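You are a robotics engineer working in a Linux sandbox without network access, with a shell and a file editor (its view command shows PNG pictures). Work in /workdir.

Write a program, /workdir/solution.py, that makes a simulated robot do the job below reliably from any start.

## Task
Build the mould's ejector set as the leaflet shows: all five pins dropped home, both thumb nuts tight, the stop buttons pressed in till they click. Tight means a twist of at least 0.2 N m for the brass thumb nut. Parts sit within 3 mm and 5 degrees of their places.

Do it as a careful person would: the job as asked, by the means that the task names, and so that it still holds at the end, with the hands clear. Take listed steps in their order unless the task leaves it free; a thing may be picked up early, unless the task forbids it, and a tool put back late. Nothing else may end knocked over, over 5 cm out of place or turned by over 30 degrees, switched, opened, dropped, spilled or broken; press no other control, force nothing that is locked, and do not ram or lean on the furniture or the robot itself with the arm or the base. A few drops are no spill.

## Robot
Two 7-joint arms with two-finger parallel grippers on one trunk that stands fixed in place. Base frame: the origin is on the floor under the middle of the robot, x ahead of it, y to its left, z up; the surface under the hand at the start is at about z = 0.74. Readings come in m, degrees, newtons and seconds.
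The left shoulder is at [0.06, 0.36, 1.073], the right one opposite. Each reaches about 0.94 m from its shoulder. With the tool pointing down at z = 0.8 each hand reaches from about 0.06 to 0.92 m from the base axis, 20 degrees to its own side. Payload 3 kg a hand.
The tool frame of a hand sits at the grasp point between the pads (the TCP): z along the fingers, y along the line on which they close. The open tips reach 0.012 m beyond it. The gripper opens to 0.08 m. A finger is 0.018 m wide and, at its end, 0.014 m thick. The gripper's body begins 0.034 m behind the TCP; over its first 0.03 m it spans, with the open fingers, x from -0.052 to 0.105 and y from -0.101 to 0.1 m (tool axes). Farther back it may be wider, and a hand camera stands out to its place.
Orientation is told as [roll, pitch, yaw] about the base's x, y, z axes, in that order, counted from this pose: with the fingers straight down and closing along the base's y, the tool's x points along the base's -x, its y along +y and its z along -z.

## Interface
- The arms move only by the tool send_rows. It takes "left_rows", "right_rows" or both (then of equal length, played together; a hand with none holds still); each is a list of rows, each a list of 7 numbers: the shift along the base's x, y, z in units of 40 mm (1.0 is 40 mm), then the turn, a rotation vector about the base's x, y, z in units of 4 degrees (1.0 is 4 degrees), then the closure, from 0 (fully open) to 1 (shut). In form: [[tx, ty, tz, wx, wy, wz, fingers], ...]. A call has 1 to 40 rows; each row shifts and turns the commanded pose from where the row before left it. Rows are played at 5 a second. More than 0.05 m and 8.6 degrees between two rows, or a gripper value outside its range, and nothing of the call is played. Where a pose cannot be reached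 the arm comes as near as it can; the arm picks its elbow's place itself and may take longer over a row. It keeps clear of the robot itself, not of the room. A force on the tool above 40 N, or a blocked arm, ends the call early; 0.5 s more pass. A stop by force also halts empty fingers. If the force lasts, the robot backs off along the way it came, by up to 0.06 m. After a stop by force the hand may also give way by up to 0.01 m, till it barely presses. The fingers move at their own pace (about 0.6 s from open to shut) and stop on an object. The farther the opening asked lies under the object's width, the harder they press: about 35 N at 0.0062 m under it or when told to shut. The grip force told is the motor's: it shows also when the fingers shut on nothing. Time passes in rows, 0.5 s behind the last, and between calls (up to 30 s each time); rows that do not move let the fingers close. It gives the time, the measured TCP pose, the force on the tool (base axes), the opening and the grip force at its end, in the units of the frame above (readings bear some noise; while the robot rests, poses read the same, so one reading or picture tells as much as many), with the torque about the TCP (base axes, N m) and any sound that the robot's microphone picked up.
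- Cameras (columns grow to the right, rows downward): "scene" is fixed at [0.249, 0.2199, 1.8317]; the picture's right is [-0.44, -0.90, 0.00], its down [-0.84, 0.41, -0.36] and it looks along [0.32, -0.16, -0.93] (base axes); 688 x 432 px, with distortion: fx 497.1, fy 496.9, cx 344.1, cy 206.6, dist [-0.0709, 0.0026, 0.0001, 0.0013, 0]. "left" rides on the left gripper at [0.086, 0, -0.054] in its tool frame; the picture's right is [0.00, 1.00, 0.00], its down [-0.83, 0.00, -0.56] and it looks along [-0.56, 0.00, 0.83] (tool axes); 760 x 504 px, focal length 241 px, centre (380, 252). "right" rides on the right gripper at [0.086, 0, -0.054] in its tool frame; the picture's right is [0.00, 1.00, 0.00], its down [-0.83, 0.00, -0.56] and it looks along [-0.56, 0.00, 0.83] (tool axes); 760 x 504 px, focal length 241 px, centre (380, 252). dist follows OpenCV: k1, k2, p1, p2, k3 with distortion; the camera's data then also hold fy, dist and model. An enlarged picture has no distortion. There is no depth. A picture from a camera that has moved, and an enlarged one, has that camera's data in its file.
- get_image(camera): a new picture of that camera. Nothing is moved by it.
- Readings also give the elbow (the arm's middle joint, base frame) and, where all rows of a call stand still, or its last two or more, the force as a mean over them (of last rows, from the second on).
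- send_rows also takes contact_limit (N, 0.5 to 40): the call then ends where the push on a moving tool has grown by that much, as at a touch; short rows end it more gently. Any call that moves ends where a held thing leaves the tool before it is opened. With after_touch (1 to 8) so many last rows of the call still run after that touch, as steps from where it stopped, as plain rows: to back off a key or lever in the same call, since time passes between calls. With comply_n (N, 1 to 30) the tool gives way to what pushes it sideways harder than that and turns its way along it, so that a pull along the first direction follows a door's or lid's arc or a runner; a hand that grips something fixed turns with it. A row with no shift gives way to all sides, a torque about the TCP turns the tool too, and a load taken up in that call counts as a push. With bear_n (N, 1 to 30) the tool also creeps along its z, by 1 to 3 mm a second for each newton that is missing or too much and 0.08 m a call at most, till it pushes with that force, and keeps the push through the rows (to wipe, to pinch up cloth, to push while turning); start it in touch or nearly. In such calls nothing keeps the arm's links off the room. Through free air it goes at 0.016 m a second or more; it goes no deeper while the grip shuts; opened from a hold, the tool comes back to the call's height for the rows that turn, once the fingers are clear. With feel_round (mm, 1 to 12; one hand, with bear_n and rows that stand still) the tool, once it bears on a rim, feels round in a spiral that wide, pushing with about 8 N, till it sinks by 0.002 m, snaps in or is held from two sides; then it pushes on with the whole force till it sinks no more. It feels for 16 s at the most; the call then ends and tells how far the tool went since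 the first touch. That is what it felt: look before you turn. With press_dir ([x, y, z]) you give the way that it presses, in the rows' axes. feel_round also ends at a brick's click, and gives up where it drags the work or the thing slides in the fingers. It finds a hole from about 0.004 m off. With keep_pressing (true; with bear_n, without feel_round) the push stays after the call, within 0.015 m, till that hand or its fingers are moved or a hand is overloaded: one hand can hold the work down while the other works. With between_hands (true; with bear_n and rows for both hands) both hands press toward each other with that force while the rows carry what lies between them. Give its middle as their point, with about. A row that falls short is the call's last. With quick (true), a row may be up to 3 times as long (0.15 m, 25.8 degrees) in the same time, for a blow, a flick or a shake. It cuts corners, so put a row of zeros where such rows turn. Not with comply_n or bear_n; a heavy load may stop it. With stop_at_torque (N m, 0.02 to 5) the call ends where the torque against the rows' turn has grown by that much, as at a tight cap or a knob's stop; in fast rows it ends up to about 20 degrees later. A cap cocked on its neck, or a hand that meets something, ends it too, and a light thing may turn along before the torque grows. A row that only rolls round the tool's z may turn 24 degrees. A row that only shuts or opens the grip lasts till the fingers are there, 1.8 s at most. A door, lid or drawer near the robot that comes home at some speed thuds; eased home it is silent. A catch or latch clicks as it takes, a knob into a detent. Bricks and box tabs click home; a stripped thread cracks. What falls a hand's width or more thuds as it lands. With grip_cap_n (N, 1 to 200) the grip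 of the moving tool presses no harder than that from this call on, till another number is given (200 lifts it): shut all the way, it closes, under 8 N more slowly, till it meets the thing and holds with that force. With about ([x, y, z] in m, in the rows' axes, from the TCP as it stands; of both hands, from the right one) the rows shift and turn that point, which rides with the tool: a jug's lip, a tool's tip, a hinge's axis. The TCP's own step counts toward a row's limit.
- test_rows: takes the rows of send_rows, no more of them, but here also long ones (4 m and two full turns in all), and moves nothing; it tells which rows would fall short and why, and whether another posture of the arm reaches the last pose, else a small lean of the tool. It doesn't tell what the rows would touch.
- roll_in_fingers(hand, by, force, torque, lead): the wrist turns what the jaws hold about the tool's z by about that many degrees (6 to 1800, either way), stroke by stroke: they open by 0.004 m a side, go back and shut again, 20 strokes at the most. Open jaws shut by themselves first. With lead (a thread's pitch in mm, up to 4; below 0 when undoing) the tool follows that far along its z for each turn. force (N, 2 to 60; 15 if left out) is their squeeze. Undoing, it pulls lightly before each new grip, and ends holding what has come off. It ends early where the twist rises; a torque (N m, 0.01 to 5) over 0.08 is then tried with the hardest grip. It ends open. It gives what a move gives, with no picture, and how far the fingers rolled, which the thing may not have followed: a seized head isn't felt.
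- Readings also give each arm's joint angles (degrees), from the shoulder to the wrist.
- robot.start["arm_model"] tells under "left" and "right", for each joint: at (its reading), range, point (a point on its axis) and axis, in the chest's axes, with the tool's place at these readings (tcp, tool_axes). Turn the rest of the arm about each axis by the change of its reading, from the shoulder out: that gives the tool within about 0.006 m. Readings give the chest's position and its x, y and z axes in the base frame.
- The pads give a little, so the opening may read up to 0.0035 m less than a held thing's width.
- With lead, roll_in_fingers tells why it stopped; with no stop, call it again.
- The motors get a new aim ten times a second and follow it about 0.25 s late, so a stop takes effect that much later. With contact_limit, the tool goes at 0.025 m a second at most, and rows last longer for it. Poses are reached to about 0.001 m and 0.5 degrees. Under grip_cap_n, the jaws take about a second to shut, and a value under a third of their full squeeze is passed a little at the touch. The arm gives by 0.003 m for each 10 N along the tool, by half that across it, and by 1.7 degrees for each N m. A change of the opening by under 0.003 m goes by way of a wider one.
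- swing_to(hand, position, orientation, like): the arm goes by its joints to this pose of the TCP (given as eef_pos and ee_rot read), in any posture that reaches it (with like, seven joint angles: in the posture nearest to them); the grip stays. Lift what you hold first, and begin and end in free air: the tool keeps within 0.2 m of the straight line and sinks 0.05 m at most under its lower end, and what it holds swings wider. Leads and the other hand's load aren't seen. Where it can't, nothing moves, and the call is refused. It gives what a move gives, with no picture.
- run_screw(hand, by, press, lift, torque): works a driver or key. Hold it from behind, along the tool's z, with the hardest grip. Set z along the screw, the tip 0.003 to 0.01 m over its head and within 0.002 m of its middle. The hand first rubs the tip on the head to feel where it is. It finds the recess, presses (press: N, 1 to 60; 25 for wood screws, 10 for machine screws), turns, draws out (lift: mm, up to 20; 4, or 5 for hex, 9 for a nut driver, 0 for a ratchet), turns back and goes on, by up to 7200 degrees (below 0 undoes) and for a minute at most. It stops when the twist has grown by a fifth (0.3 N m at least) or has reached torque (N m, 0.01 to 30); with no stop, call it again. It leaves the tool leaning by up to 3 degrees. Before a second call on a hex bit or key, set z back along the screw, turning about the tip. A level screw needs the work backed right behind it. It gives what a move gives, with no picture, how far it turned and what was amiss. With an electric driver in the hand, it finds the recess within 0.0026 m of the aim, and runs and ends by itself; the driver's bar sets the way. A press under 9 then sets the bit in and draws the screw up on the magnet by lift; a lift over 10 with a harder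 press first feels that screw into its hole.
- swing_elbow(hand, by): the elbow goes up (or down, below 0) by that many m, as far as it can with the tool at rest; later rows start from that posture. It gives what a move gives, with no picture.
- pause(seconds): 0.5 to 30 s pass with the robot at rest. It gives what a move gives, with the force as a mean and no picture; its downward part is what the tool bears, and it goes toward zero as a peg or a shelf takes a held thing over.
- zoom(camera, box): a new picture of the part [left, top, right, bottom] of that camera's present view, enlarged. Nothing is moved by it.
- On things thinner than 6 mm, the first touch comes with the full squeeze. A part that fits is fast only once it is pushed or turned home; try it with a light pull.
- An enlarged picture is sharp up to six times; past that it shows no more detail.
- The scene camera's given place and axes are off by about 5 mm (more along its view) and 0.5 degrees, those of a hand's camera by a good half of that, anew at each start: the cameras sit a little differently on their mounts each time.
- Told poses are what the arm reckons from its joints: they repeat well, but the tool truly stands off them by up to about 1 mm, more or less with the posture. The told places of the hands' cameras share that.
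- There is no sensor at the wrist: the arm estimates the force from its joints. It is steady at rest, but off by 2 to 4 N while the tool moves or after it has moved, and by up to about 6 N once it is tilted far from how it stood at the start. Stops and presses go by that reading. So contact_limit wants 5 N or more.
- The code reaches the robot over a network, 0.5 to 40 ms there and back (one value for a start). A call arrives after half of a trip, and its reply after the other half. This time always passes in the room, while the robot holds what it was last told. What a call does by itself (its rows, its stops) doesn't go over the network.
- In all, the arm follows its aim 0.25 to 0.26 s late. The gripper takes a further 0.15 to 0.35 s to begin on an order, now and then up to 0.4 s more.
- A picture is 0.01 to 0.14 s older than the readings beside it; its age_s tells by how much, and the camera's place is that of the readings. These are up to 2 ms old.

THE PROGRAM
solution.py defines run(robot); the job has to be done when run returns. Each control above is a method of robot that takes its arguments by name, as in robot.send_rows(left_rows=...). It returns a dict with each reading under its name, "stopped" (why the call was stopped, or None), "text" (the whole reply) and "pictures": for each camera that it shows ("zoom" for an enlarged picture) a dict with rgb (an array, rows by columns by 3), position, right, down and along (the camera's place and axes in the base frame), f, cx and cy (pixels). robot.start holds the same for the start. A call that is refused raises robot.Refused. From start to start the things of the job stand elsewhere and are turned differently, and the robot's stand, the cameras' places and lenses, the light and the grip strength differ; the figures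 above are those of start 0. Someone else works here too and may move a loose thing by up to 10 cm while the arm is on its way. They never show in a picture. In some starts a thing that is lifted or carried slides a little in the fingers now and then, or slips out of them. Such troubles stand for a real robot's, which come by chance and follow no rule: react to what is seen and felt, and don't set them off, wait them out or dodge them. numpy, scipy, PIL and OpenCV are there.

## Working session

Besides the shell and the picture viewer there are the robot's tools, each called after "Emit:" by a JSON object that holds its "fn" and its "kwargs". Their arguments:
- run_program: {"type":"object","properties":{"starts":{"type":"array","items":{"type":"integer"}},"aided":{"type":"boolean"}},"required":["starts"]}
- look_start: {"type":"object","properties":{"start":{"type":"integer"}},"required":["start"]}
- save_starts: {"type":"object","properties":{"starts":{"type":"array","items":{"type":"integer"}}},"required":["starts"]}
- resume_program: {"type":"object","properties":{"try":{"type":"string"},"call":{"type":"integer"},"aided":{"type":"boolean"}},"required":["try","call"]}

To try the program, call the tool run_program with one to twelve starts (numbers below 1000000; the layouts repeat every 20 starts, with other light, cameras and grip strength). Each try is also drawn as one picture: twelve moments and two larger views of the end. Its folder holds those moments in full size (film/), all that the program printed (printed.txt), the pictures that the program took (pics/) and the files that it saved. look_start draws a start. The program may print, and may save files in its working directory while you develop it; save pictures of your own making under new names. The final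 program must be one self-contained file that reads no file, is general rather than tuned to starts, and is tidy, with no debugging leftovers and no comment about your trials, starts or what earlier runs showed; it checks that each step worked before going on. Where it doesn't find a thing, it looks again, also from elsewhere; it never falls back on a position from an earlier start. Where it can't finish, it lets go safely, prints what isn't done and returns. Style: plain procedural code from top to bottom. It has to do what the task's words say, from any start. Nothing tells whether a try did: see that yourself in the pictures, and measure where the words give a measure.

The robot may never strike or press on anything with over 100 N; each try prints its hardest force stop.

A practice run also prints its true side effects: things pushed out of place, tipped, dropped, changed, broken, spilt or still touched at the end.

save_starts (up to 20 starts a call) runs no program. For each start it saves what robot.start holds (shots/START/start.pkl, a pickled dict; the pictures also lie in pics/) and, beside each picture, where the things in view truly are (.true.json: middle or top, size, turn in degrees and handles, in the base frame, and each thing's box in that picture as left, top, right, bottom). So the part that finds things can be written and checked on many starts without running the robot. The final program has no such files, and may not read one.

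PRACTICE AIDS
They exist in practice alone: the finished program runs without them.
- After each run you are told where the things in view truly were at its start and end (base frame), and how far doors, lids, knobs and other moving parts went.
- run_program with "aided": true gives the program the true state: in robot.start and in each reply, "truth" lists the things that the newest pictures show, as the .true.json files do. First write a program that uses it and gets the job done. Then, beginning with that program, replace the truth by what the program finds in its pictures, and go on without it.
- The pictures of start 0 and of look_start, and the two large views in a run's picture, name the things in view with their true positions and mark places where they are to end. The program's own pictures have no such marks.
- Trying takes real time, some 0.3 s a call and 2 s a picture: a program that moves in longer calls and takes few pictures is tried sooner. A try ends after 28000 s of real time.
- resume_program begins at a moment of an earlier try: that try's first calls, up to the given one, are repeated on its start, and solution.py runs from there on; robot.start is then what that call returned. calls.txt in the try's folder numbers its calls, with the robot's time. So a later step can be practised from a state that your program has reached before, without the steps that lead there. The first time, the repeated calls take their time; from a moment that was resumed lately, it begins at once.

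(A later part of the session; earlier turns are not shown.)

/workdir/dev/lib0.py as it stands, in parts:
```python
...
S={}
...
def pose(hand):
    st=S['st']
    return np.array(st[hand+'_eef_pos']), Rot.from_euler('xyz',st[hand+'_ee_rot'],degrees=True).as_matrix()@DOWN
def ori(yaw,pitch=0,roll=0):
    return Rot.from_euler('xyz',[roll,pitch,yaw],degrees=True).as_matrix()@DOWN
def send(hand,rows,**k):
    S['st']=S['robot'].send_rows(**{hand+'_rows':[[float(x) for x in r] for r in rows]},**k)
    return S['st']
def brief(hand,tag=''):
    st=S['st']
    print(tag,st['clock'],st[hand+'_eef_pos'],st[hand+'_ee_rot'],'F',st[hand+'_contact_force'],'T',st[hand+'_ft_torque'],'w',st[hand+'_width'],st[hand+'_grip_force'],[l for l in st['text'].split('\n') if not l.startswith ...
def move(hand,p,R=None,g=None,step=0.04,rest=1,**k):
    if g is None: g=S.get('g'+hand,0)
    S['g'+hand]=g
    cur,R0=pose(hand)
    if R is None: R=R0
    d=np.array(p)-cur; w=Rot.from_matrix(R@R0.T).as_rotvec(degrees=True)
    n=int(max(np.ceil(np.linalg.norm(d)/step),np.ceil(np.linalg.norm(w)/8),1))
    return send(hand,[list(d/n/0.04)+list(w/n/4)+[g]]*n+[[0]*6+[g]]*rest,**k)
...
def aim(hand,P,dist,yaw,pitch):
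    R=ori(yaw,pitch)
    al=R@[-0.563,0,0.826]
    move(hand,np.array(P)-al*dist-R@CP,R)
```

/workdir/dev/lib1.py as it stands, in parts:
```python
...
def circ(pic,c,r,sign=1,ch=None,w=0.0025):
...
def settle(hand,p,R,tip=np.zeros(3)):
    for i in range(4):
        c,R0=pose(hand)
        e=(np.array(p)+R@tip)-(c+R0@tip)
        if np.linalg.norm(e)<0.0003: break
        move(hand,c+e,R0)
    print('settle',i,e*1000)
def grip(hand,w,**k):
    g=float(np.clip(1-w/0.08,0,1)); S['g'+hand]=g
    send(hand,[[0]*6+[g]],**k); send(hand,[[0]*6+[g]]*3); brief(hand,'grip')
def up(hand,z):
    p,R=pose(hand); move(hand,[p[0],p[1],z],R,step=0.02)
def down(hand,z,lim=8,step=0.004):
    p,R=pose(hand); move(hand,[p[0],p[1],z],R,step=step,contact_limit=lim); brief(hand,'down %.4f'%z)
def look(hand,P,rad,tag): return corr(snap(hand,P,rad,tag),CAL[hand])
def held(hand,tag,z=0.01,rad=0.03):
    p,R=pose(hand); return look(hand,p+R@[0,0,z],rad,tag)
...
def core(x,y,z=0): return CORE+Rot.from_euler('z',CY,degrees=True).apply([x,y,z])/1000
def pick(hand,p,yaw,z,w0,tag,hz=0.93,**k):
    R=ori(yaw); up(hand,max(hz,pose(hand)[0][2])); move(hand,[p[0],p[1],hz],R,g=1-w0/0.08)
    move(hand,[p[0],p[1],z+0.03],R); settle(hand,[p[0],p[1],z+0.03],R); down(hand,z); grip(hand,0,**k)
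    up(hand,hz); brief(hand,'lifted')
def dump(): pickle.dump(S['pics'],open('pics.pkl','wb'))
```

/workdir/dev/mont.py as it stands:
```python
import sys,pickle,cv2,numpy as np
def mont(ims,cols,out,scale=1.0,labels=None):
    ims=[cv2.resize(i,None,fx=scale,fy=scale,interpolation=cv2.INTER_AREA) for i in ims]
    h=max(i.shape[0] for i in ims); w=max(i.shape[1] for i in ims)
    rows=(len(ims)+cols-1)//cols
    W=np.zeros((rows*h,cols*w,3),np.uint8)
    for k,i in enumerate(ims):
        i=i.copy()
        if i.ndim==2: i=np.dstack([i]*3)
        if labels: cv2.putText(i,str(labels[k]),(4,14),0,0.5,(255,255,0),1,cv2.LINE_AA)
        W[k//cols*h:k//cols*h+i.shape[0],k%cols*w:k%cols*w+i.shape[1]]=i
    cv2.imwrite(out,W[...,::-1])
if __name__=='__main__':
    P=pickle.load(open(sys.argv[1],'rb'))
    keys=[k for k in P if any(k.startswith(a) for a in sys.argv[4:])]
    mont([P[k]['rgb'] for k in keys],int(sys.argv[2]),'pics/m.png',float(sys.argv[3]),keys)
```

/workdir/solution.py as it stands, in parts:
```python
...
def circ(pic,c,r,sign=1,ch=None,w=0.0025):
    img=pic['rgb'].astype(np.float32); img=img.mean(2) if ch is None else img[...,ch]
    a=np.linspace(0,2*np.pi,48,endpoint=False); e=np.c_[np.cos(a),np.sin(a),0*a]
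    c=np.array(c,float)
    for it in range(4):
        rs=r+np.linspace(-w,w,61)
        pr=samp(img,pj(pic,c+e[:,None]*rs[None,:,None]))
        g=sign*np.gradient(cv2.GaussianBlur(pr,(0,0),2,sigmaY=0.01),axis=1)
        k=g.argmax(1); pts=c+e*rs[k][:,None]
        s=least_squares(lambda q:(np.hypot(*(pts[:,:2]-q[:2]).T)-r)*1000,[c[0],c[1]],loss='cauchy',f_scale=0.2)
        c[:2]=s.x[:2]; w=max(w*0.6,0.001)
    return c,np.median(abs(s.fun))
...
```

View /workdir/pics/m.png

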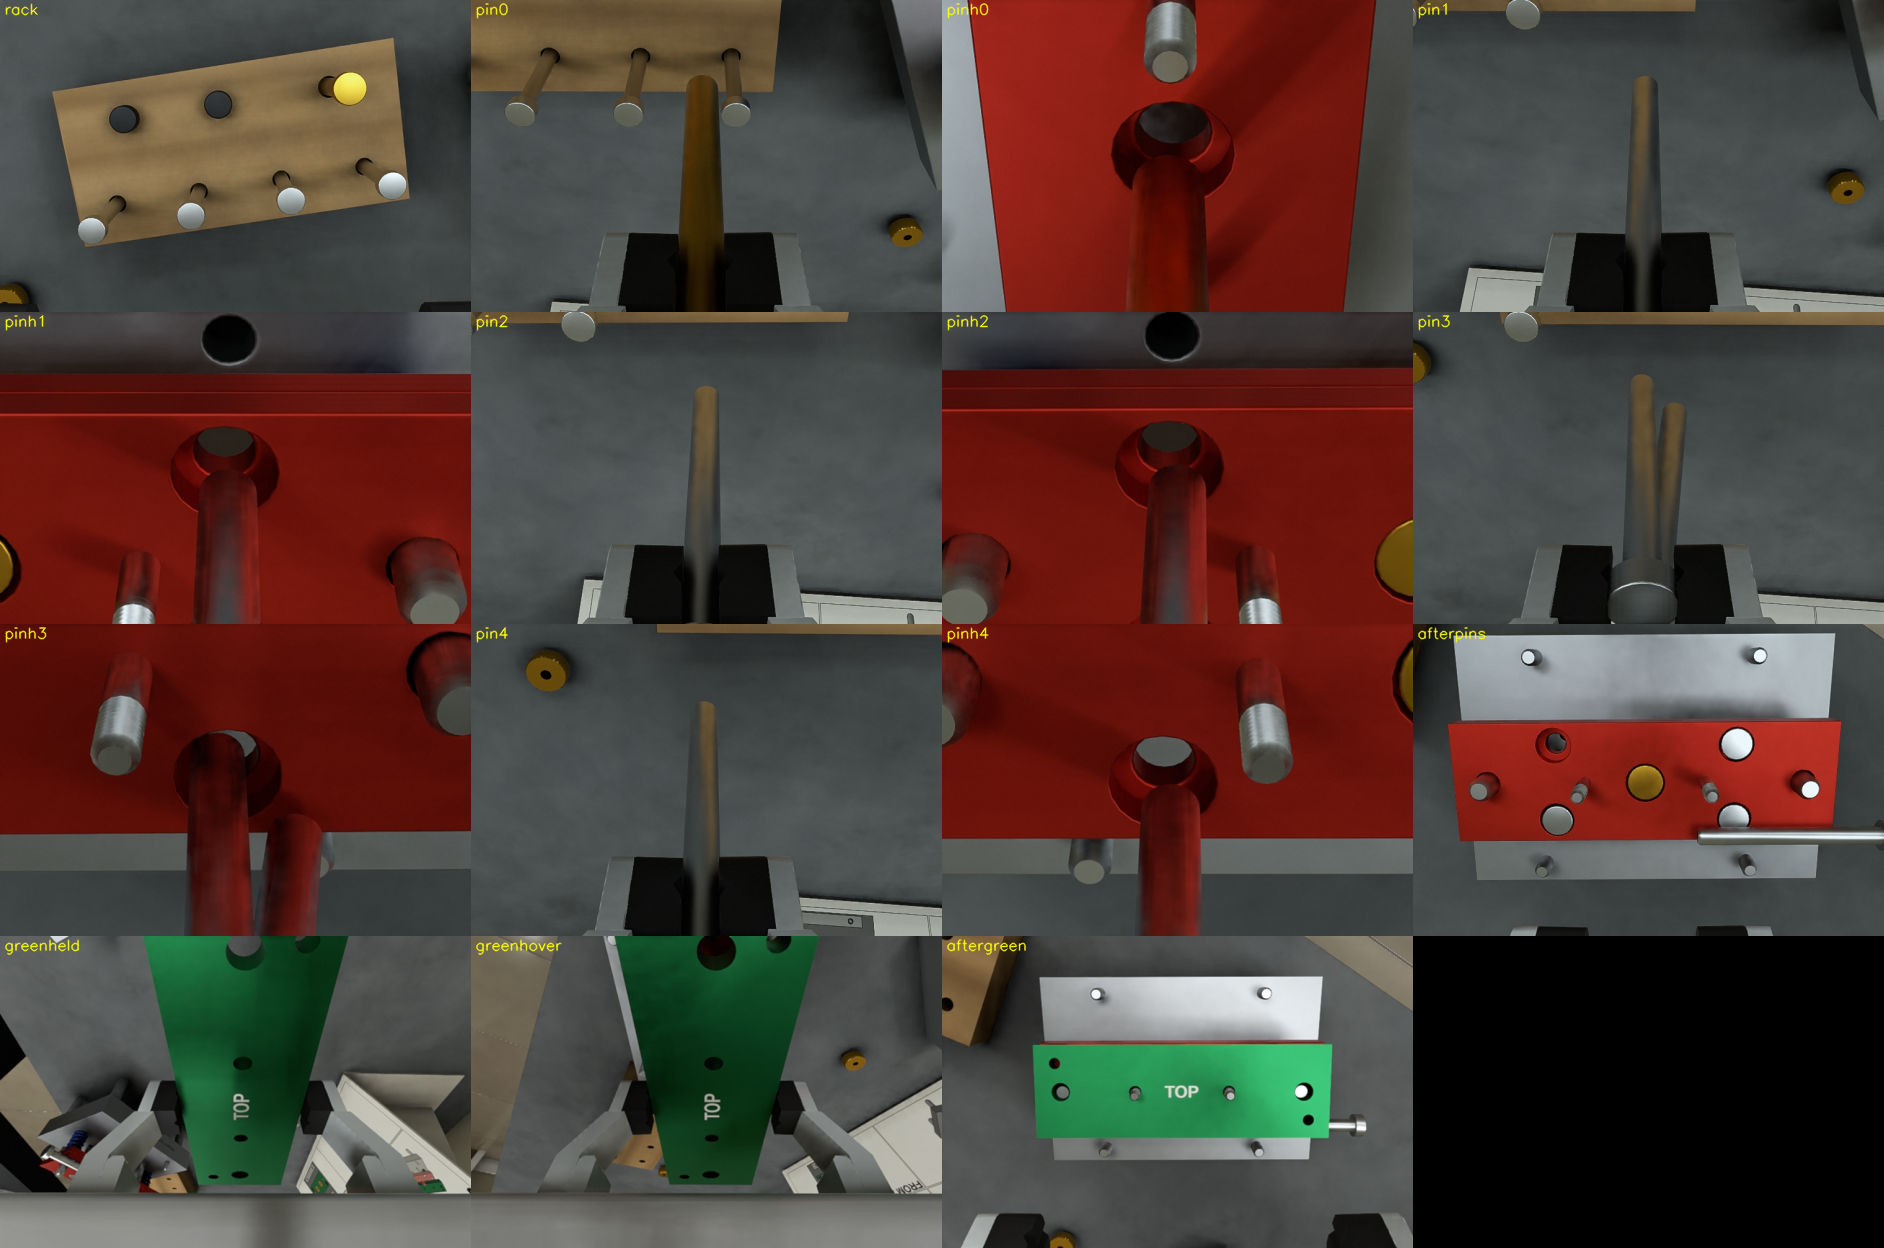

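```bash
cd /workdir; awk '$2>180 && $2<190' runs/006_start0/calls.txt; cat dev/lib0.py dev/lib1.py > solution.py; cat >> solution.py <<'EOF'
def run(robot):
    S['robot']=robot; S['st']=robot.start
    h='right'; brief(h)
    p,R=pose(h)
    held(h,'a',0.0,0.025)
    robot.zoom(camera='scene',box=[320,200,430,270])
    up(h,0.97) if False else None
    S['gright']=1-0.022/0.08
    grip(h,0.04); held(h,'b',0.0,0.025)
    dump()
EOF
```

```text
136 182.5 s send_rows
137 183.6 s send_rows
138 184.7 s send_rows
139 186.1 s send_rows
140 187.2 s send_rows
141 189.1 s send_rows
```

```bash
cd /workdir; cat dev/lib0.py dev/lib1.py > solution.py; cat >> solution.py <<'EOF'
def run(robot):
    S['robot']=robot; S['st']=robot.start
    h='right'; brief(h)
    held(h,'a',0.0,0.022)
    grip(h,0.022); held(h,'b',0.0,0.022)
    up(h,0.93); brief(h); held(h,'c',0.0,0.022); held(h,'d',0.03,0.05)
    grip(h,0.04); held(h,'e',0.0,0.03); held(h,'f',0.03,0.05)
    dump()
EOF
```

```text
(no output)
```

Emit:
{"fn": "resume_program", "kwargs": {"try": "runs/006_start0", "call": 136}}

```text
start 0: the program ran to its end; ended at 188 s after 11 calls; force stops 0; side effects: mould pin1 is still touched; picture: runs/007_start0/film.png
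truly, at the start (base frame, m): mould core plate middle [0.511, 0.082, 0.803], turned 122.0 degrees; ejector pin middle [0.566, -0.092, 0.79], turned -81.0 degrees; ejector pin middle [0.573, -0.142, 0.79], turned -81.0 degrees; ejector pin middle [0.581, -0.191, 0.79], turned -81.0 degrees; ejector pin middle [0.588, -0.241, 0.79], turned -81.0 degrees; bronze sprue pin middle [0.518, -0.115, 0.79], turned -81.0 degrees; die spring middle [0.683, -0.048, 0.755], turned 60.0 degrees; spacer rail middle [0.503, 0.483, 0.771], turned -62.0 degrees; die spring middle [0.703, -0.101, 0.755], turned -18.0 degrees; spacer rail middle [0.715, 0.192, 0.771], turned -27.0 degrees; red retainer plate middle [0.498, 0.258, 0.757], turned -8.0 degrees; green back plate middle [0.682, 0.388, 0.746], turned 94.0 degrees; brass thumb nut middle [0.724, 0.082, 0.747], turned -55.0 degrees; black stop button middle [0.528, -0.179, 0.78], turned -81.0 degrees; brass thumb nut middle [0.666, -0.326, 0.747], turned -84.0 degrees; black stop button middle [0.536, -0.233, 0.78], turned -81.0 degrees
truly, at the end (base frame, m): mould core plate middle [0.511, 0.082, 0.803], turned 122.0 degrees; ejector pin middle [0.476, 0.106, 0.811], turned -59.0 degrees; ejector pin middle [0.524, 0.031, 0.898], turned -57.0 degrees; ejector pin middle [0.581, -0.191, 0.79], turned -81.0 degrees; ejector pin middle [0.588, -0.241, 0.79], turned -81.0 degrees; bronze sprue pin middle [0.511, 0.082, 0.811], turned -149.0 degrees; spacer rail middle [0.503, 0.483, 0.771], turned -62.0 degrees; spacer rail middle [0.715, 0.192, 0.771], turned -27.0 degrees; red retainer plate middle [0.511, 0.082, 0.86], turned 123.0 degrees; green back plate middle [0.682, 0.388, 0.746], turned 94.0 degrees; brass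 thumb nut middle [0.724, 0.082, 0.747], turned -55.0 degrees; black stop button middle [0.528, -0.179, 0.78], turned -81.0 degrees; brass thumb nut middle [0.666, -0.326, 0.747], turned -84.0 degrees; black stop button middle [0.536, -0.233, 0.78], turned -81.0 degrees; pin block middle [0.553, -0.17, 0.76], turned -81.0 degrees; leaflet middle [0.96, 0.009, 0.873], turned -88.0 degrees
 182.5 [0.5185, 0.0395, 0.8722] [0.1, -0.1, 32.1] F [0.4, -0.4, 0.1] T [0.03, 0.02, -0.14] w 0.0072 35.1 []
grip 184.8 [0.5158, 0.0428, 0.8725] [0.1, -0.1, 32.4] F [-3.4, 6.1, 0.1] T [0.07, 0.04, -0.15] w 0.0209 0.1 []
 186.1 [0.5184, 0.04, 0.9299] [0.1, -0.1, 32.1] F [1.8, -0.1, 0.0] T [0.0, 0.1, -0.18] w 0.022 0.0 []
grip 188.4 [0.5185, 0.04, 0.9298] [0.1, -0.1, 32.1] F [1.7, 0.0, -0.1] T [0.0, 0.12, -0.24] w 0.04 0.0 []
```

```bash
cd /workdir; python3 -c "
import sys; sys.path.insert(0,'dev')
from mont import *
P=pickle.load(open('runs/007_start0/pics.pkl','rb'))
mont([(255*(P[k]['rgb']/255)**0.6).astype(np.uint8) for k in P],3,'pics/m.png',0.7,list(P))"
```

```text
(no output)
```

View /workdir/pics/m.png

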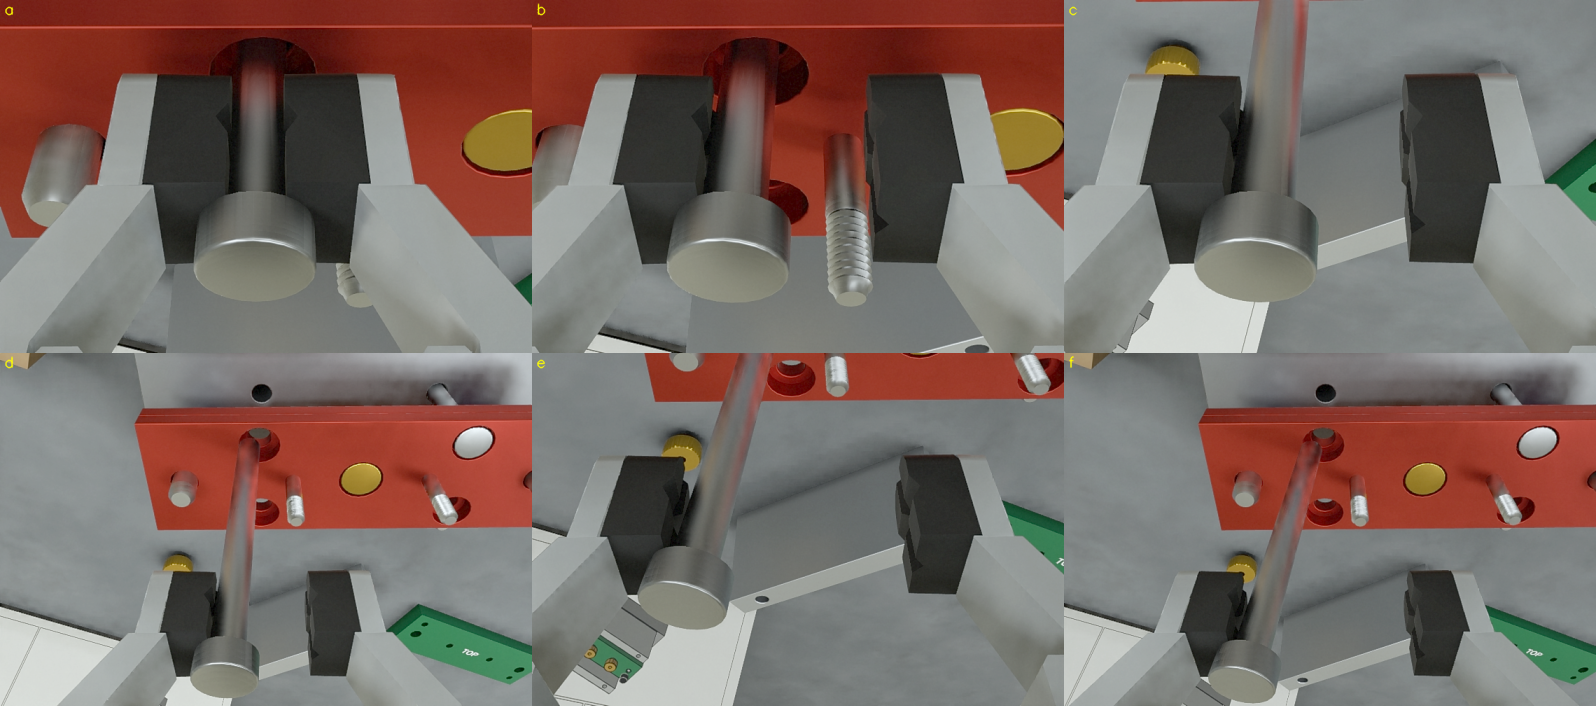

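```bash
cd /workdir; cat dev/lib0.py dev/lib1.py > solution.py; cat >> solution.py <<'EOF'
def run(robot):
    S['robot']=robot; S['st']=robot.start
    rng=np.random.default_rng(0)
    move('left',[0.45,0.5,1.05])
    h='right'; cp,cR=pose(h)
    def go(p,R,step=0.04,rest=1,**k):
        nonlocal cp,cR
        d=np.array(p)-cp; w=Rot.from_matrix(R@cR.T).as_rotvec(degrees=True)
        n=int(max(np.ceil(np.linalg.norm(d)/step),np.ceil(np.linalg.norm(w)/8),1))
        send(h,[list(d/n/0.04)+list(w/n/4)+[0]]*n+[[0]*7]*rest,**k); cp,cR=np.array(p),R
        return err()
    def err():
        p,R=pose(h); return np.r_[(p-cp)*1000,Rot.from_matrix(R@cR.T).as_rotvec(degrees=True)]
    E={}
    def rec(k,e): E.setdefault(k,[]).append(e)
    for i in range(14):
        p=np.array([rng.uniform(0.35,0.63),rng.uniform(-0.1,0.12),0.97]); R=ori(rng.uniform(-60,150))
        rec('1 long',go(p,R))
        rec('2 rest',go(p,R,rest=4))
        p=p-[0,0,0.03]
        rec('3 down30',go(p,R,step=0.02))
        rec('4 rest',go(p,R,rest=4))
        go(p+[0.002,0.002,0.002],R,rest=0); rec('5 wiggle',go(p,R))
        e=err(); rec('6 corr',go(p-e[:3]/1000,R)-np.r_[e[:3],0,0,0]); 
        e=err(); e[:3]+=(cp-p)*1000; q=cp-e[:3]/1000; x=go(q,R); x[:3]+=(q-p)*1000; rec('7 corr',x)
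        go(p+[0.004,0.004,0.004],Rot.from_rotvec([1,1,1],degrees=True).as_matrix()@R,rest=0); rec('8 bigwiggle slow',go(p,R,step=0.002))
        p=p-[0,0,0.004]; rec('9 slowdown4',go(p,R,step=0.002,contact_limit=8))
        p=p-[0,0,0.02]; rec('a slowdown20',go(p,R,step=0.004,contact_limit=8))
        go(p+[0,0,0.05],R)
    for k,v in E.items():
        v=np.array(v); print(k,'mean',v.mean(0),'rms',np.sqrt((v**2).mean(0)),'maxxy %.2f'%np.hypot(v[:,0],v[:,1]).max())
EOF
```

```text
(no output)
```

Emit:
{"fn": "run_program", "kwargs": {"starts": [0]}}

```text
start 0: the program ran to its end; ended at 307 s after 183 calls; force stops 0; side effects: none; picture: runs/008_start0/film.png
truly, at the start (base frame, m): mould core plate middle [0.511, 0.082, 0.803], turned 122.0 degrees; ejector pin middle [0.566, -0.092, 0.79], turned -81.0 degrees; ejector pin middle [0.573, -0.142, 0.79], turned -81.0 degrees; ejector pin middle [0.581, -0.191, 0.79], turned -81.0 degrees; ejector pin middle [0.588, -0.241, 0.79], turned -81.0 degrees; bronze sprue pin middle [0.518, -0.115, 0.79], turned -81.0 degrees; die spring middle [0.683, -0.048, 0.755], turned 60.0 degrees; spacer rail middle [0.503, 0.483, 0.771], turned -62.0 degrees; die spring middle [0.703, -0.101, 0.755], turned -18.0 degrees; spacer rail middle [0.715, 0.192, 0.771], turned -27.0 degrees; red retainer plate middle [0.498, 0.258, 0.757], turned -8.0 degrees; green back plate middle [0.682, 0.388, 0.746], turned 94.0 degrees; brass thumb nut middle [0.724, 0.082, 0.747], turned -55.0 degrees; black stop button middle [0.528, -0.179, 0.78], turned -81.0 degrees; brass thumb nut middle [0.666, -0.326, 0.747], turned -84.0 degrees; black stop button middle [0.536, -0.233, 0.78], turned -81.0 degrees
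truly, at the end (base frame, m): mould core plate middle [0.511, 0.082, 0.803], turned 122.0 degrees; ejector pin middle [0.566, -0.092, 0.79], turned -81.0 degrees; ejector pin middle [0.573, -0.142, 0.79], turned -81.0 degrees; ejector pin middle [0.581, -0.191, 0.79], turned -81.0 degrees; ejector pin middle [0.588, -0.241, 0.79], turned -81.0 degrees; bronze sprue pin middle [0.518, -0.115, 0.79], turned -81.0 degrees; die spring middle [0.683, -0.048, 0.755], turned 60.0 degrees; spacer rail middle [0.503, 0.483, 0.771], turned -62.0 degrees; die spring middle [0.703, -0.101, 0.755], turned -18.0 degrees; spacer rail middle [0.715, 0.192, 0.771], turned -27.0 degrees; red retainer plate middle [0.498, 0.258, 0.757], turned -8.0 degrees; green back plate middle [0.682, 0.388, 0.746], turned 94.0 degrees; brass thumb nut middle [0.724, 0.082, 0.747], turned -55.0 degrees; black stop button middle [0.528, -0.179, 0.78], turned -81.0 degrees; brass thumb nut middle [0.666, -0.326, 0.747], turned -84.0 degrees; black stop button middle [0.536, -0.233, 0.78], turned -81.0 degrees
1 long mean [ 202.11 -436.4   -23.46    0.31    0.46  -20.32] rms [214.86 477.94  25.98   0.9    1.    74.27] maxxy 634.04
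2 rest mean [ 202.12 -436.4   -23.34    0.32    0.45  -20.3 ] rms [214.85 477.96  25.95   0.89   0.99  74.28] maxxy 634.10
3 down30 mean [ 202.07 -436.48  -23.34    0.31    0.47  -20.3 ] rms [214.79 478.07  25.94   0.86   1.01  74.28] maxxy 633.72
4 rest mean [ 202.1  -436.46  -23.25    0.32    0.47  -20.3 ] rms [214.82 478.04  25.85   0.87   1.02  74.28] maxxy 633.72
5 wiggle mean [ 202.27 -436.32  -23.42    0.33    0.47  -20.3 ] rms [215.04 477.92  26.03   0.88   1.02  74.28] maxxy 633.72
6 corr mean [ 28.76 -39.38  -2.01   0.29   0.42 -20.25] rms [60.1  87.09  4.24  0.85  0.98 74.29] maxxy 295.54
7 corr mean [ 26.87 -37.56  -1.71   0.31   0.42 -20.07] rms [55.53 82.43  3.96  0.88  1.01 74.5 ] maxxy 282.06
8 bigwiggle slow mean [ 231.54 -469.45  -24.99    0.2     0.43  -20.04] rms [243.47 497.96  27.01   0.89   1.17  74.45] maxxy 625.92
9 slowdown4 mean [ 231.53 -469.55  -24.89    0.19    0.44  -20.04] rms [243.47 498.06  26.83   0.9    1.18  74.45] maxxy 625.41
a slowdown20 mean [ 231.45 -469.64  -24.94    0.19    0.43  -20.05] rms [243.41 498.14  26.96   0.89   1.18  74.45] maxxy 625.81
```

```bash
cd /workdir; python3 - <<'EOF'
s=open('solution.py').read()
s=s.replace("range(14)","range(4)").replace("        return err()\n","        e=err()\n        if np.abs(e).max()>2 and rest: print(np.round(p,3),e,S['st']['right_joint angles'],S['st']['stopped']); raise SystemExit\n        return e\n")
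open('solution.py','w').write(s)
EOF
```

```text
(no output)
```

Emit:
{"fn": "run_program", "kwargs": {"starts": [0]}}

```text
start 0: the program ran to its end; ended at 22 s after 15 calls; force stops 0; side effects: none; picture: runs/009_start0/film.png
truly, at the start (base frame, m): mould core plate middle [0.511, 0.082, 0.803], turned 122.0 degrees; ejector pin middle [0.566, -0.092, 0.79], turned -81.0 degrees; ejector pin middle [0.573, -0.142, 0.79], turned -81.0 degrees; ejector pin middle [0.581, -0.191, 0.79], turned -81.0 degrees; ejector pin middle [0.588, -0.241, 0.79], turned -81.0 degrees; bronze sprue pin middle [0.518, -0.115, 0.79], turned -81.0 degrees; die spring middle [0.683, -0.048, 0.755], turned 60.0 degrees; spacer rail middle [0.503, 0.483, 0.771], turned -62.0 degrees; die spring middle [0.703, -0.101, 0.755], turned -18.0 degrees; spacer rail middle [0.715, 0.192, 0.771], turned -27.0 degrees; red retainer plate middle [0.498, 0.258, 0.757], turned -8.0 degrees; green back plate middle [0.682, 0.388, 0.746], turned 94.0 degrees; brass thumb nut middle [0.724, 0.082, 0.747], turned -55.0 degrees; black stop button middle [0.528, -0.179, 0.78], turned -81.0 degrees; brass thumb nut middle [0.666, -0.326, 0.747], turned -84.0 degrees; black stop button middle [0.536, -0.233, 0.78], turned -81.0 degrees
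truly, at the end (base frame, m): mould core plate middle [0.511, 0.082, 0.803], turned 122.0 degrees; ejector pin middle [0.566, -0.092, 0.79], turned -81.0 degrees; ejector pin middle [0.573, -0.142, 0.79], turned -81.0 degrees; ejector pin middle [0.581, -0.191, 0.79], turned -81.0 degrees; ejector pin middle [0.588, -0.241, 0.79], turned -81.0 degrees; bronze sprue pin middle [0.518, -0.115, 0.79], turned -81.0 degrees; die spring middle [0.683, -0.048, 0.755], turned 60.0 degrees; spacer rail middle [0.503, 0.483, 0.771], turned -62.0 degrees; die spring middle [0.703, -0.101, 0.755], turned -18.0 degrees; spacer rail middle [0.715, 0.192, 0.771], turned -27.0 degrees; red retainer plate middle [0.498, 0.258, 0.757], turned -8.0 degrees; green back plate middle [0.682, 0.388, 0.746], turned 94.0 degrees; brass thumb nut middle [0.724, 0.082, 0.747], turned -55.0 degrees; black stop button middle [0.528, -0.179, 0.78], turned -81.0 degrees; brass thumb nut middle [0.666, -0.326, 0.747], turned -84.0 degrees; black stop button middle [0.536, -0.233, 0.78], turned -81.0 degrees
[0.35 0.08 0.97] [103.37 -69.82  -1.2   -0.21  -0.25 105.82] [117.4, 87.0, -101.7, 120.1, 81.6, 98.3, 118.9] None
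```

```bash
cd /workdir; python3 - <<'EOF'
s=open('solution.py').read()
s=s.replace("range(4):\n        p=","range(14):\n        p=").replace("R=ori(rng.uniform(-60,150))","R=ori(rng.uniform(-30,145))")
open('solution.py','w').write(s)
EOF
```

```text
(no output)
```

Emit:
{"fn": "run_program", "kwargs": {"starts": [0]}}

```text
start 0: the program ran to its end; ended at 90 s after 66 calls; force stops 0; side effects: none; picture: runs/010_start0/film.png
truly, at the start (base frame, m): mould core plate middle [0.511, 0.082, 0.803], turned 122.0 degrees; ejector pin middle [0.566, -0.092, 0.79], turned -81.0 degrees; ejector pin middle [0.573, -0.142, 0.79], turned -81.0 degrees; ejector pin middle [0.581, -0.191, 0.79], turned -81.0 degrees; ejector pin middle [0.588, -0.241, 0.79], turned -81.0 degrees; bronze sprue pin middle [0.518, -0.115, 0.79], turned -81.0 degrees; die spring middle [0.683, -0.048, 0.755], turned 60.0 degrees; spacer rail middle [0.503, 0.483, 0.771], turned -62.0 degrees; die spring middle [0.703, -0.101, 0.755], turned -18.0 degrees; spacer rail middle [0.715, 0.192, 0.771], turned -27.0 degrees; red retainer plate middle [0.498, 0.258, 0.757], turned -8.0 degrees; green back plate middle [0.682, 0.388, 0.746], turned 94.0 degrees; brass thumb nut middle [0.724, 0.082, 0.747], turned -55.0 degrees; black stop button middle [0.528, -0.179, 0.78], turned -81.0 degrees; brass thumb nut middle [0.666, -0.326, 0.747], turned -84.0 degrees; black stop button middle [0.536, -0.233, 0.78], turned -81.0 degrees
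truly, at the end (base frame, m): mould core plate middle [0.511, 0.082, 0.803], turned 122.0 degrees; ejector pin middle [0.566, -0.092, 0.79], turned -81.0 degrees; ejector pin middle [0.573, -0.142, 0.79], turned -81.0 degrees; ejector pin middle [0.581, -0.191, 0.79], turned -81.0 degrees; ejector pin middle [0.588, -0.241, 0.79], turned -81.0 degrees; bronze sprue pin middle [0.518, -0.115, 0.79], turned -81.0 degrees; die spring middle [0.683, -0.048, 0.755], turned 60.0 degrees; spacer rail middle [0.503, 0.483, 0.771], turned -62.0 degrees; die spring middle [0.703, -0.101, 0.755], turned -18.0 degrees; spacer rail middle [0.715, 0.192, 0.771], turned -27.0 degrees; red retainer plate middle [0.498, 0.258, 0.757], turned -8.0 degrees; green back plate middle [0.682, 0.388, 0.746], turned 94.0 degrees; brass thumb nut middle [0.724, 0.082, 0.747], turned -55.0 degrees; black stop button middle [0.528, -0.179, 0.78], turned -81.0 degrees; brass thumb nut middle [0.666, -0.326, 0.747], turned -84.0 degrees; black stop button middle [0.536, -0.233, 0.78], turned -81.0 degrees
[ 0.59 -0.09  0.97] [-0.37  0.31  2.1  -0.01  0.1   0.11] [4.9, 15.6, 23.0, 115.4, -7.8, 50.6, -65.7] None
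```

```bash
cd /workdir; python3 - <<'EOF'
s=open('solution.py').read()
s=s.replace("np.abs(e).max()>2","np.abs(e).max()>8")
s+="    for k in ('2 rest','a slowdown20'): print(np.array(E[k])[:,:3].T)\n"
open('solution.py','w').write(s)
EOF
```

```text
(no output)
```

Emit:
{"fn": "run_program", "kwargs": {"starts": [0]}}

```text
start 0: the program ran to its end; ended at 243 s after 183 calls; force stops 0; side effects: none; picture: runs/011_start0/film.png
truly, at the start (base frame, m): mould core plate middle [0.511, 0.082, 0.803], turned 122.0 degrees; ejector pin middle [0.566, -0.092, 0.79], turned -81.0 degrees; ejector pin middle [0.573, -0.142, 0.79], turned -81.0 degrees; ejector pin middle [0.581, -0.191, 0.79], turned -81.0 degrees; ejector pin middle [0.588, -0.241, 0.79], turned -81.0 degrees; bronze sprue pin middle [0.518, -0.115, 0.79], turned -81.0 degrees; die spring middle [0.683, -0.048, 0.755], turned 60.0 degrees; spacer rail middle [0.503, 0.483, 0.771], turned -62.0 degrees; die spring middle [0.703, -0.101, 0.755], turned -18.0 degrees; spacer rail middle [0.715, 0.192, 0.771], turned -27.0 degrees; red retainer plate middle [0.498, 0.258, 0.757], turned -8.0 degrees; green back plate middle [0.682, 0.388, 0.746], turned 94.0 degrees; brass thumb nut middle [0.724, 0.082, 0.747], turned -55.0 degrees; black stop button middle [0.528, -0.179, 0.78], turned -81.0 degrees; brass thumb nut middle [0.666, -0.326, 0.747], turned -84.0 degrees; black stop button middle [0.536, -0.233, 0.78], turned -81.0 degrees
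truly, at the end (base frame, m): mould core plate middle [0.511, 0.082, 0.803], turned 122.0 degrees; ejector pin middle [0.566, -0.092, 0.79], turned -81.0 degrees; ejector pin middle [0.573, -0.142, 0.79], turned -81.0 degrees; ejector pin middle [0.581, -0.191, 0.79], turned -81.0 degrees; ejector pin middle [0.588, -0.241, 0.79], turned -81.0 degrees; bronze sprue pin middle [0.518, -0.115, 0.79], turned -81.0 degrees; die spring middle [0.683, -0.048, 0.755], turned 60.0 degrees; spacer rail middle [0.503, 0.483, 0.771], turned -62.0 degrees; die spring middle [0.703, -0.101, 0.755], turned -18.0 degrees; spacer rail middle [0.715, 0.192, 0.771], turned -27.0 degrees; red retainer plate middle [0.498, 0.258, 0.757], turned -8.0 degrees; green back plate middle [0.682, 0.388, 0.746], turned 94.0 degrees; brass thumb nut middle [0.724, 0.082, 0.747], turned -55.0 degrees; black stop button middle [0.528, -0.179, 0.78], turned -81.0 degrees; brass thumb nut middle [0.666, -0.326, 0.747], turned -84.0 degrees; black stop button middle [0.536, -0.233, 0.78], turned -81.0 degrees
1 long mean [-0.21  0.46  1.94 -0.04 -0.05  0.09] rms [0.41 0.58 2.35 0.11 0.17 0.16] maxxy 1.21
2 rest mean [-0.16  0.42  1.95 -0.04 -0.04  0.09] rms [0.33 0.56 2.35 0.1  0.16 0.19] maxxy 1.00
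3 down30 mean [-0.25  0.46  1.96 -0.04 -0.04  0.1 ] rms [0.41 0.53 2.29 0.1  0.16 0.18] maxxy 1.19
4 rest mean [-0.26  0.42  2.02 -0.03 -0.04  0.09] rms [0.4  0.5  2.35 0.11 0.15 0.19] maxxy 1.05
5 wiggle mean [-0.16  0.64  2.01 -0.03 -0.05  0.09] rms [0.48 0.76 2.37 0.11 0.16 0.19] maxxy 1.53
6 corr mean [ 0.08 -0.2  -0.11 -0.02 -0.04  0.09] rms [0.3  0.39 0.37 0.11 0.16 0.19] maxxy 0.80
7 corr mean [ 0.16 -0.01 -0.06 -0.03 -0.04  0.1 ] rms [0.42 0.41 0.41 0.11 0.15 0.19] maxxy 0.94
8 bigwiggle slow mean [-0.06  0.42  2.11  0.07  0.01  0.1 ] rms [0.35 0.56 2.46 0.13 0.12 0.16] maxxy 1.16
9 slowdown4 mean [-0.16  0.42  2.16  0.07  0.01  0.1 ] rms [0.49 0.58 2.53 0.15 0.13 0.15] maxxy 1.16
a slowdown20 mean [-0.15  0.38  2.28  0.07  0.01  0.1 ] rms [0.44 0.53 2.65 0.14 0.13 0.15] maxxy 1.00
[[-0.35 -0.43 -0.16  0.18 -0.37 -0.48 -0.22 -0.2  -0.41 -0.23  0.33  0.38  0.17 -0.48]
 [-0.05  0.48  0.91  0.71  0.61  0.4   0.01  0.16 -0.01 -0.12  0.94  0.82  0.71  0.36]
 [ 0.    0.6   0.    0.    1.5   2.    1.9   2.2   2.6   3.    2.6   3.6   3.5   3.8 ]]
[[-0.55 -0.53 -0.06  0.28  0.13 -0.38 -0.72 -0.5  -0.51 -0.03  0.33  0.68  0.27 -0.48]
 [-0.05  0.78  0.81  0.71  0.51  0.4  -0.09  0.56 -0.31  0.18  0.94  0.62  0.11  0.16]
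 [ 0.4   1.2   0.4   0.2   2.    1.8   1.7   2.6   2.7   3.2   3.8   3.7   3.8   4.4 ]]
```

```bash
cd /workdir; sed -i "s/move(hand,c+e,R0)/move(hand,c+0.6*e,R0)/; s/for i in range(4):\n        c,R0/XX/; s/if np.linalg.norm(e)<0.0003: break/if np.linalg.norm(e[:2])<0.00035 and abs(e[2])<0.0006: break/" dev/lib1.py; cat dev/lib0.py dev/lib1.py > solution.py; cat >> solution.py <<'EOF'
def run(robot):
    S['robot']=robot; S['st']=robot.start
    h='right'
    pins=[([0.518,-0.115],0,0,0),([0.566,-0.092],40,17,1),([0.573,-0.142],-40,17,1),([0.581,-0.191],40,-17,1),([0.588,-0.241],-40,-17,1)]
    K=[0.555,-0.17,0.82]
    aim(h,K,0.25,0,25); pic=look(h,K,0.08,'rack')
    for i,(p,x,y,e) in enumerate(pins):
        c,er=circ(pic,[p[0],p[1],0.8345],0.007 if e else 0.008,-1)
        pick(h,c,9,0.8195,0.026,'p',hz=0.96,grip_cap_n=200); held(h,f'pin{i}',0.03,0.045)
        R=ori(CY-90 if e else CY-180); t=core(x,y,42+3+73.5)
        move(h,t+[0,0,0.027],R); move(h,t,R); settle(h,t,R,np.array([0,0,0.0735])); held(h,f'pinh{i}',0.0735,0.022)
        down(h,0.871); grip(h,0.022); up(h,0.93)
    aim(h,core(0,0,40),0.22,32,20); look(h,core(0,0,40),0.07,'afterpins')
    move(h,[0.5,-0.3,1.05],ori(0))
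    h='left'
    pick(h,[0.682,0.3875],-86.3,0.755,0.076,'g',grip_cap_n=200); robot.pause(seconds=1); held(h,'greenheld',0.012,0.11)
    R=ori(CY-180); t=core(0,0,65+3+15)
    move(h,t+[0,0,0.03],R); move(h,t,R); settle(h,t,R); held(h,'greenhover',0.012,0.11)
    down(h,0.866); grip(h,0.072); up(h,0.96)
    aim(h,core(0,0,52),0.25,32,20); look(h,core(0,0,52),0.09,'aftergreen')
    move(h,[0.45,0.5,1.05],ori(0))
    h='right'
    K=[0.666,-0.326,0.755]
    aim(h,K,0.2,0,20); c,er=circ(look(h,K,0.03,'nut'),K,0.0035,1); print(c*1000,er)
    pick(h,c,0,0.757,0.04,'n',hz=0.93); held(h,'nutheld',0.008,0.022)
    R=ori(32); t=core(-27,0,65+2+17)
    move(h,t+[0,0,0.02],R); move(h,t,R); settle(h,t,R); held(h,'nuthover',0.015,0.025)
    down(h,0.885,6); held(h,'nutdown',0.015,0.025)
    dump()
EOF
```

```text
(no output)
```

Emit:
{"fn": "resume_program", "kwargs": {"try": "runs/005_start0", "call": 74}}

```text
start 0: the program ran to its end; ended at 304 s after 151 calls; force stops 0; side effects: mould nut1 is still touched; picture: runs/012_start0/film.png
truly, at the start (base frame, m): mould core plate middle [0.511, 0.082, 0.803], turned 122.0 degrees; ejector pin middle [0.566, -0.092, 0.79], turned -81.0 degrees; ejector pin middle [0.573, -0.142, 0.79], turned -81.0 degrees; ejector pin middle [0.581, -0.191, 0.79], turned -81.0 degrees; ejector pin middle [0.588, -0.241, 0.79], turned -81.0 degrees; bronze sprue pin middle [0.518, -0.115, 0.79], turned -81.0 degrees; die spring middle [0.683, -0.048, 0.755], turned 60.0 degrees; spacer rail middle [0.503, 0.483, 0.771], turned -62.0 degrees; die spring middle [0.703, -0.101, 0.755], turned -18.0 degrees; spacer rail middle [0.715, 0.192, 0.771], turned -27.0 degrees; red retainer plate middle [0.498,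 0.258, 0.757], turned -8.0 degrees; green back plate middle [0.682, 0.388, 0.746], turned 94.0 degrees; brass thumb nut middle [0.724, 0.082, 0.747], turned -55.0 degrees; black stop button middle [0.528, -0.179, 0.78], turned -81.0 degrees; brass thumb nut middle [0.666, -0.326, 0.747], turned -84.0 degrees; black stop button middle [0.536, -0.233, 0.78], turned -81.0 degrees
truly, at the end (base frame, m): mould core plate middle [0.511, 0.082, 0.803], turned 122.0 degrees; ejector pin middle [0.476, 0.107, 0.811], turned -59.0 degrees; ejector pin middle [0.518, 0.039, 0.811], turned -59.0 degrees; ejector pin middle [0.504, 0.125, 0.811], turned -61.0 degrees; ejector pin middle [0.546, 0.057, 0.811], turned -58.0 degrees; bronze sprue pin middle [0.511, 0.082, 0.811], turned -148.0 degrees; spacer rail middle [0.503, 0.483, 0.771], turned -62.0 degrees; spacer rail middle [0.715, 0.192, 0.771], turned -27.0 degrees; red retainer plate middle [0.511, 0.082, 0.86], turned 122.0 degrees; green back plate middle [0.511, 0.082, 0.861], turned 122.0 degrees; brass thumb nut middle [0.724, 0.082, 0.747], turned -55.0 degrees; black stop button middle [0.528, -0.179, 0.78], turned -81.0 degrees; brass thumb nut middle [0.526, 0.059, 0.88], turned -52.0 degrees; black stop button middle [0.536, -0.233, 0.78], turned -81.0 degrees; pin block middle [0.553, -0.17, 0.76], turned -81.0 degrees; leaflet middle [0.96, 0.009, 0.873], turned -88.0 degrees
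, 0.9606] [-0.2, -0.3, 9.2] F [0.8, -0.1, 0.4] T [-0.13, -0.16, -0.15] w 0.0072 35.1 []
settle 3 [ 0.37 -0.13  0.2 ]
down 0.8710 215.2 [0.5043, 0.1257, 0.8714] [0.0, 0.0, 32.0] F [1.4, -0.2, -0.2] T [-0.06, -0.17, -0.15] w 0.0072 34.7 []
grip 217.4 [0.5043, 0.1257, 0.8714] [0.0, 0.0, 32.1] F [1.3, -0.3, 0.0] T [-0.1, -0.19, -0.15] w 0.0223 0.1 []
settle 2 [ 0.14 -0.11 -0.6 ]
down 0.8195 228.2 [0.5887, -0.2402, 0.8196] [0.0, 0.1, 9.2] F [1.6, 0.3, 0.3] T [-0.14, 0.14, -0.22] w 0.0263 0.1 []
grip 230.4 [0.5887, -0.2403, 0.8196] [0.0, 0.1, 8.7] F [1.2, 0.3, -0.2] T [-0.1, 0.09, -0.23] w 0.0072 35.4 []
lifted 232.7 [0.5882, -0.2408, 0.9595] [0.0, 0.0, 8.8] F [1.2, 0.4, -1.6] T [-0.09, 0.08, -0.28] w 0.0072 35.3 []
settle 3 [-0.4  -0.04 -0.  ]
down 0.8710 243.6 [0.547, 0.0582, 0.8712] [0.1, -0.1, 32.0] F [1.1, -0.3, 0.7] T [0.04, -0.02, -0.14] w 0.0072 35.0 []
grip 245.8 [0.5471, 0.0582, 0.8711] [0.1, -0.1, 32.0] F [1.1, -0.6, 1.2] T [0.05, 0.0, -0.16] w 0.0223 0.0 []
settle 0 [ 0.2 -0.2 -0.2]
down 0.7550 259.1 [0.6818, 0.3876, 0.7547] [0.3, 0.0, -86.3] F [-1.6, -0.8, 2.8] T [-0.19, 0.0, -0.02] w 0.0756 0.0 []
grip 261.8 [0.6816, 0.3876, 0.7546] [0.3, -0.1, -86.3] F [-1.1, -0.8, 3.2] T [0.08, 0.07, -0.02] w 0.0536 35.0 []
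lifted 264.3 [0.6823, 0.3881, 0.9306] [0.3, 0.0, -86.3] F [-0.9, -0.8, -0.1] T [0.06, -0.03, 0.01] w 0.0536 34.7 []
settle 0 [-0.04 -0.14 -0.3 ]
down 0.8660 271.6 [0.5108, 0.0828, 0.8696] [0.1, -0.2, -57.7] F [-1.0, 1.2, 1.2] T [-0.2, -0.01, 0.02] w 0.0536 35.1 ["stopped in row 9 (left hand): the force on the tool changed by as much as was asked; the commanded pose now lies on the row's line, as far along as the tool got"]
grip 273.9 [0.5108, 0.0828, 0.8696] [0.1, -0.2, -57.7] F [0.4, 0.3, 3.1] T [-0.11, 0.03, 0.09] w 0.0716 0.0 []
[ 666.51 -326.56  755.  ] 0.1365562175427331
settle 3 [-0.19  0.14  0.  ]
down 0.7570 293.5 [0.6664, -0.3268, 0.7561] [0.1, 0.0, 0.3] F [1.9, -0.3, 1.0] T [0.02, 0.13, -0.18] w 0.0403 0.0 []
grip 295.8 [0.6664, -0.3268, 0.756] [0.1, 0.0, 0.3] F [2.0, -0.3, 0.7] T [-0.03, 0.13, -0.2] w 0.0241 34.8 []
lifted 298.3 [0.6665, -0.3265, 0.9302] [0.0, 0.0, 0.3] F [0.5, -0.1, -0.7] T [0.01, -0.01, -0.13] w 0.0241 34.6 []
settle 0 [0.13 0.3  0.1 ]
down 0.8850 303.8 [0.526, 0.0595, 0.8887] [-0.3, 0.0, 31.8] F [1.7, -0.9, -0.3] T [0.22, -0.06, -0.13] w 0.0241 35.1 ["stopped in row 5 (right hand): the force on the tool changed by as much as was asked; the commanded pose now lies on the row's line, as far along as the tool got"]
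```

```bash
cd /workdir; python3 dev/mont.py runs/012_start0/pics.pkl 3 0.62 nut after greenhe pin1; cat dev/lib0.py dev/lib1.py > solution.py; cat >> solution.py <<'EOF'
def run(robot):
    S['robot']=robot; S['st']=robot.start
    h='right'; S['gright']=1
    def roll(**k):
        S['st']=robot.roll_in_fingers(hand=h,**k); brief(h,'roll'); print([k for k in S['st'] if not k.startswith(('left_','right_'))])
    for i in range(3):
        roll(by=1800,force=15,torque=0.3,lead=1.0); held(h,f'r{i}',0.015,0.025)
        if 'tight' in S['st']['text'] or 'twist' in S['st']['text']: break
    dump()
EOF
```

```text
(no output)
```

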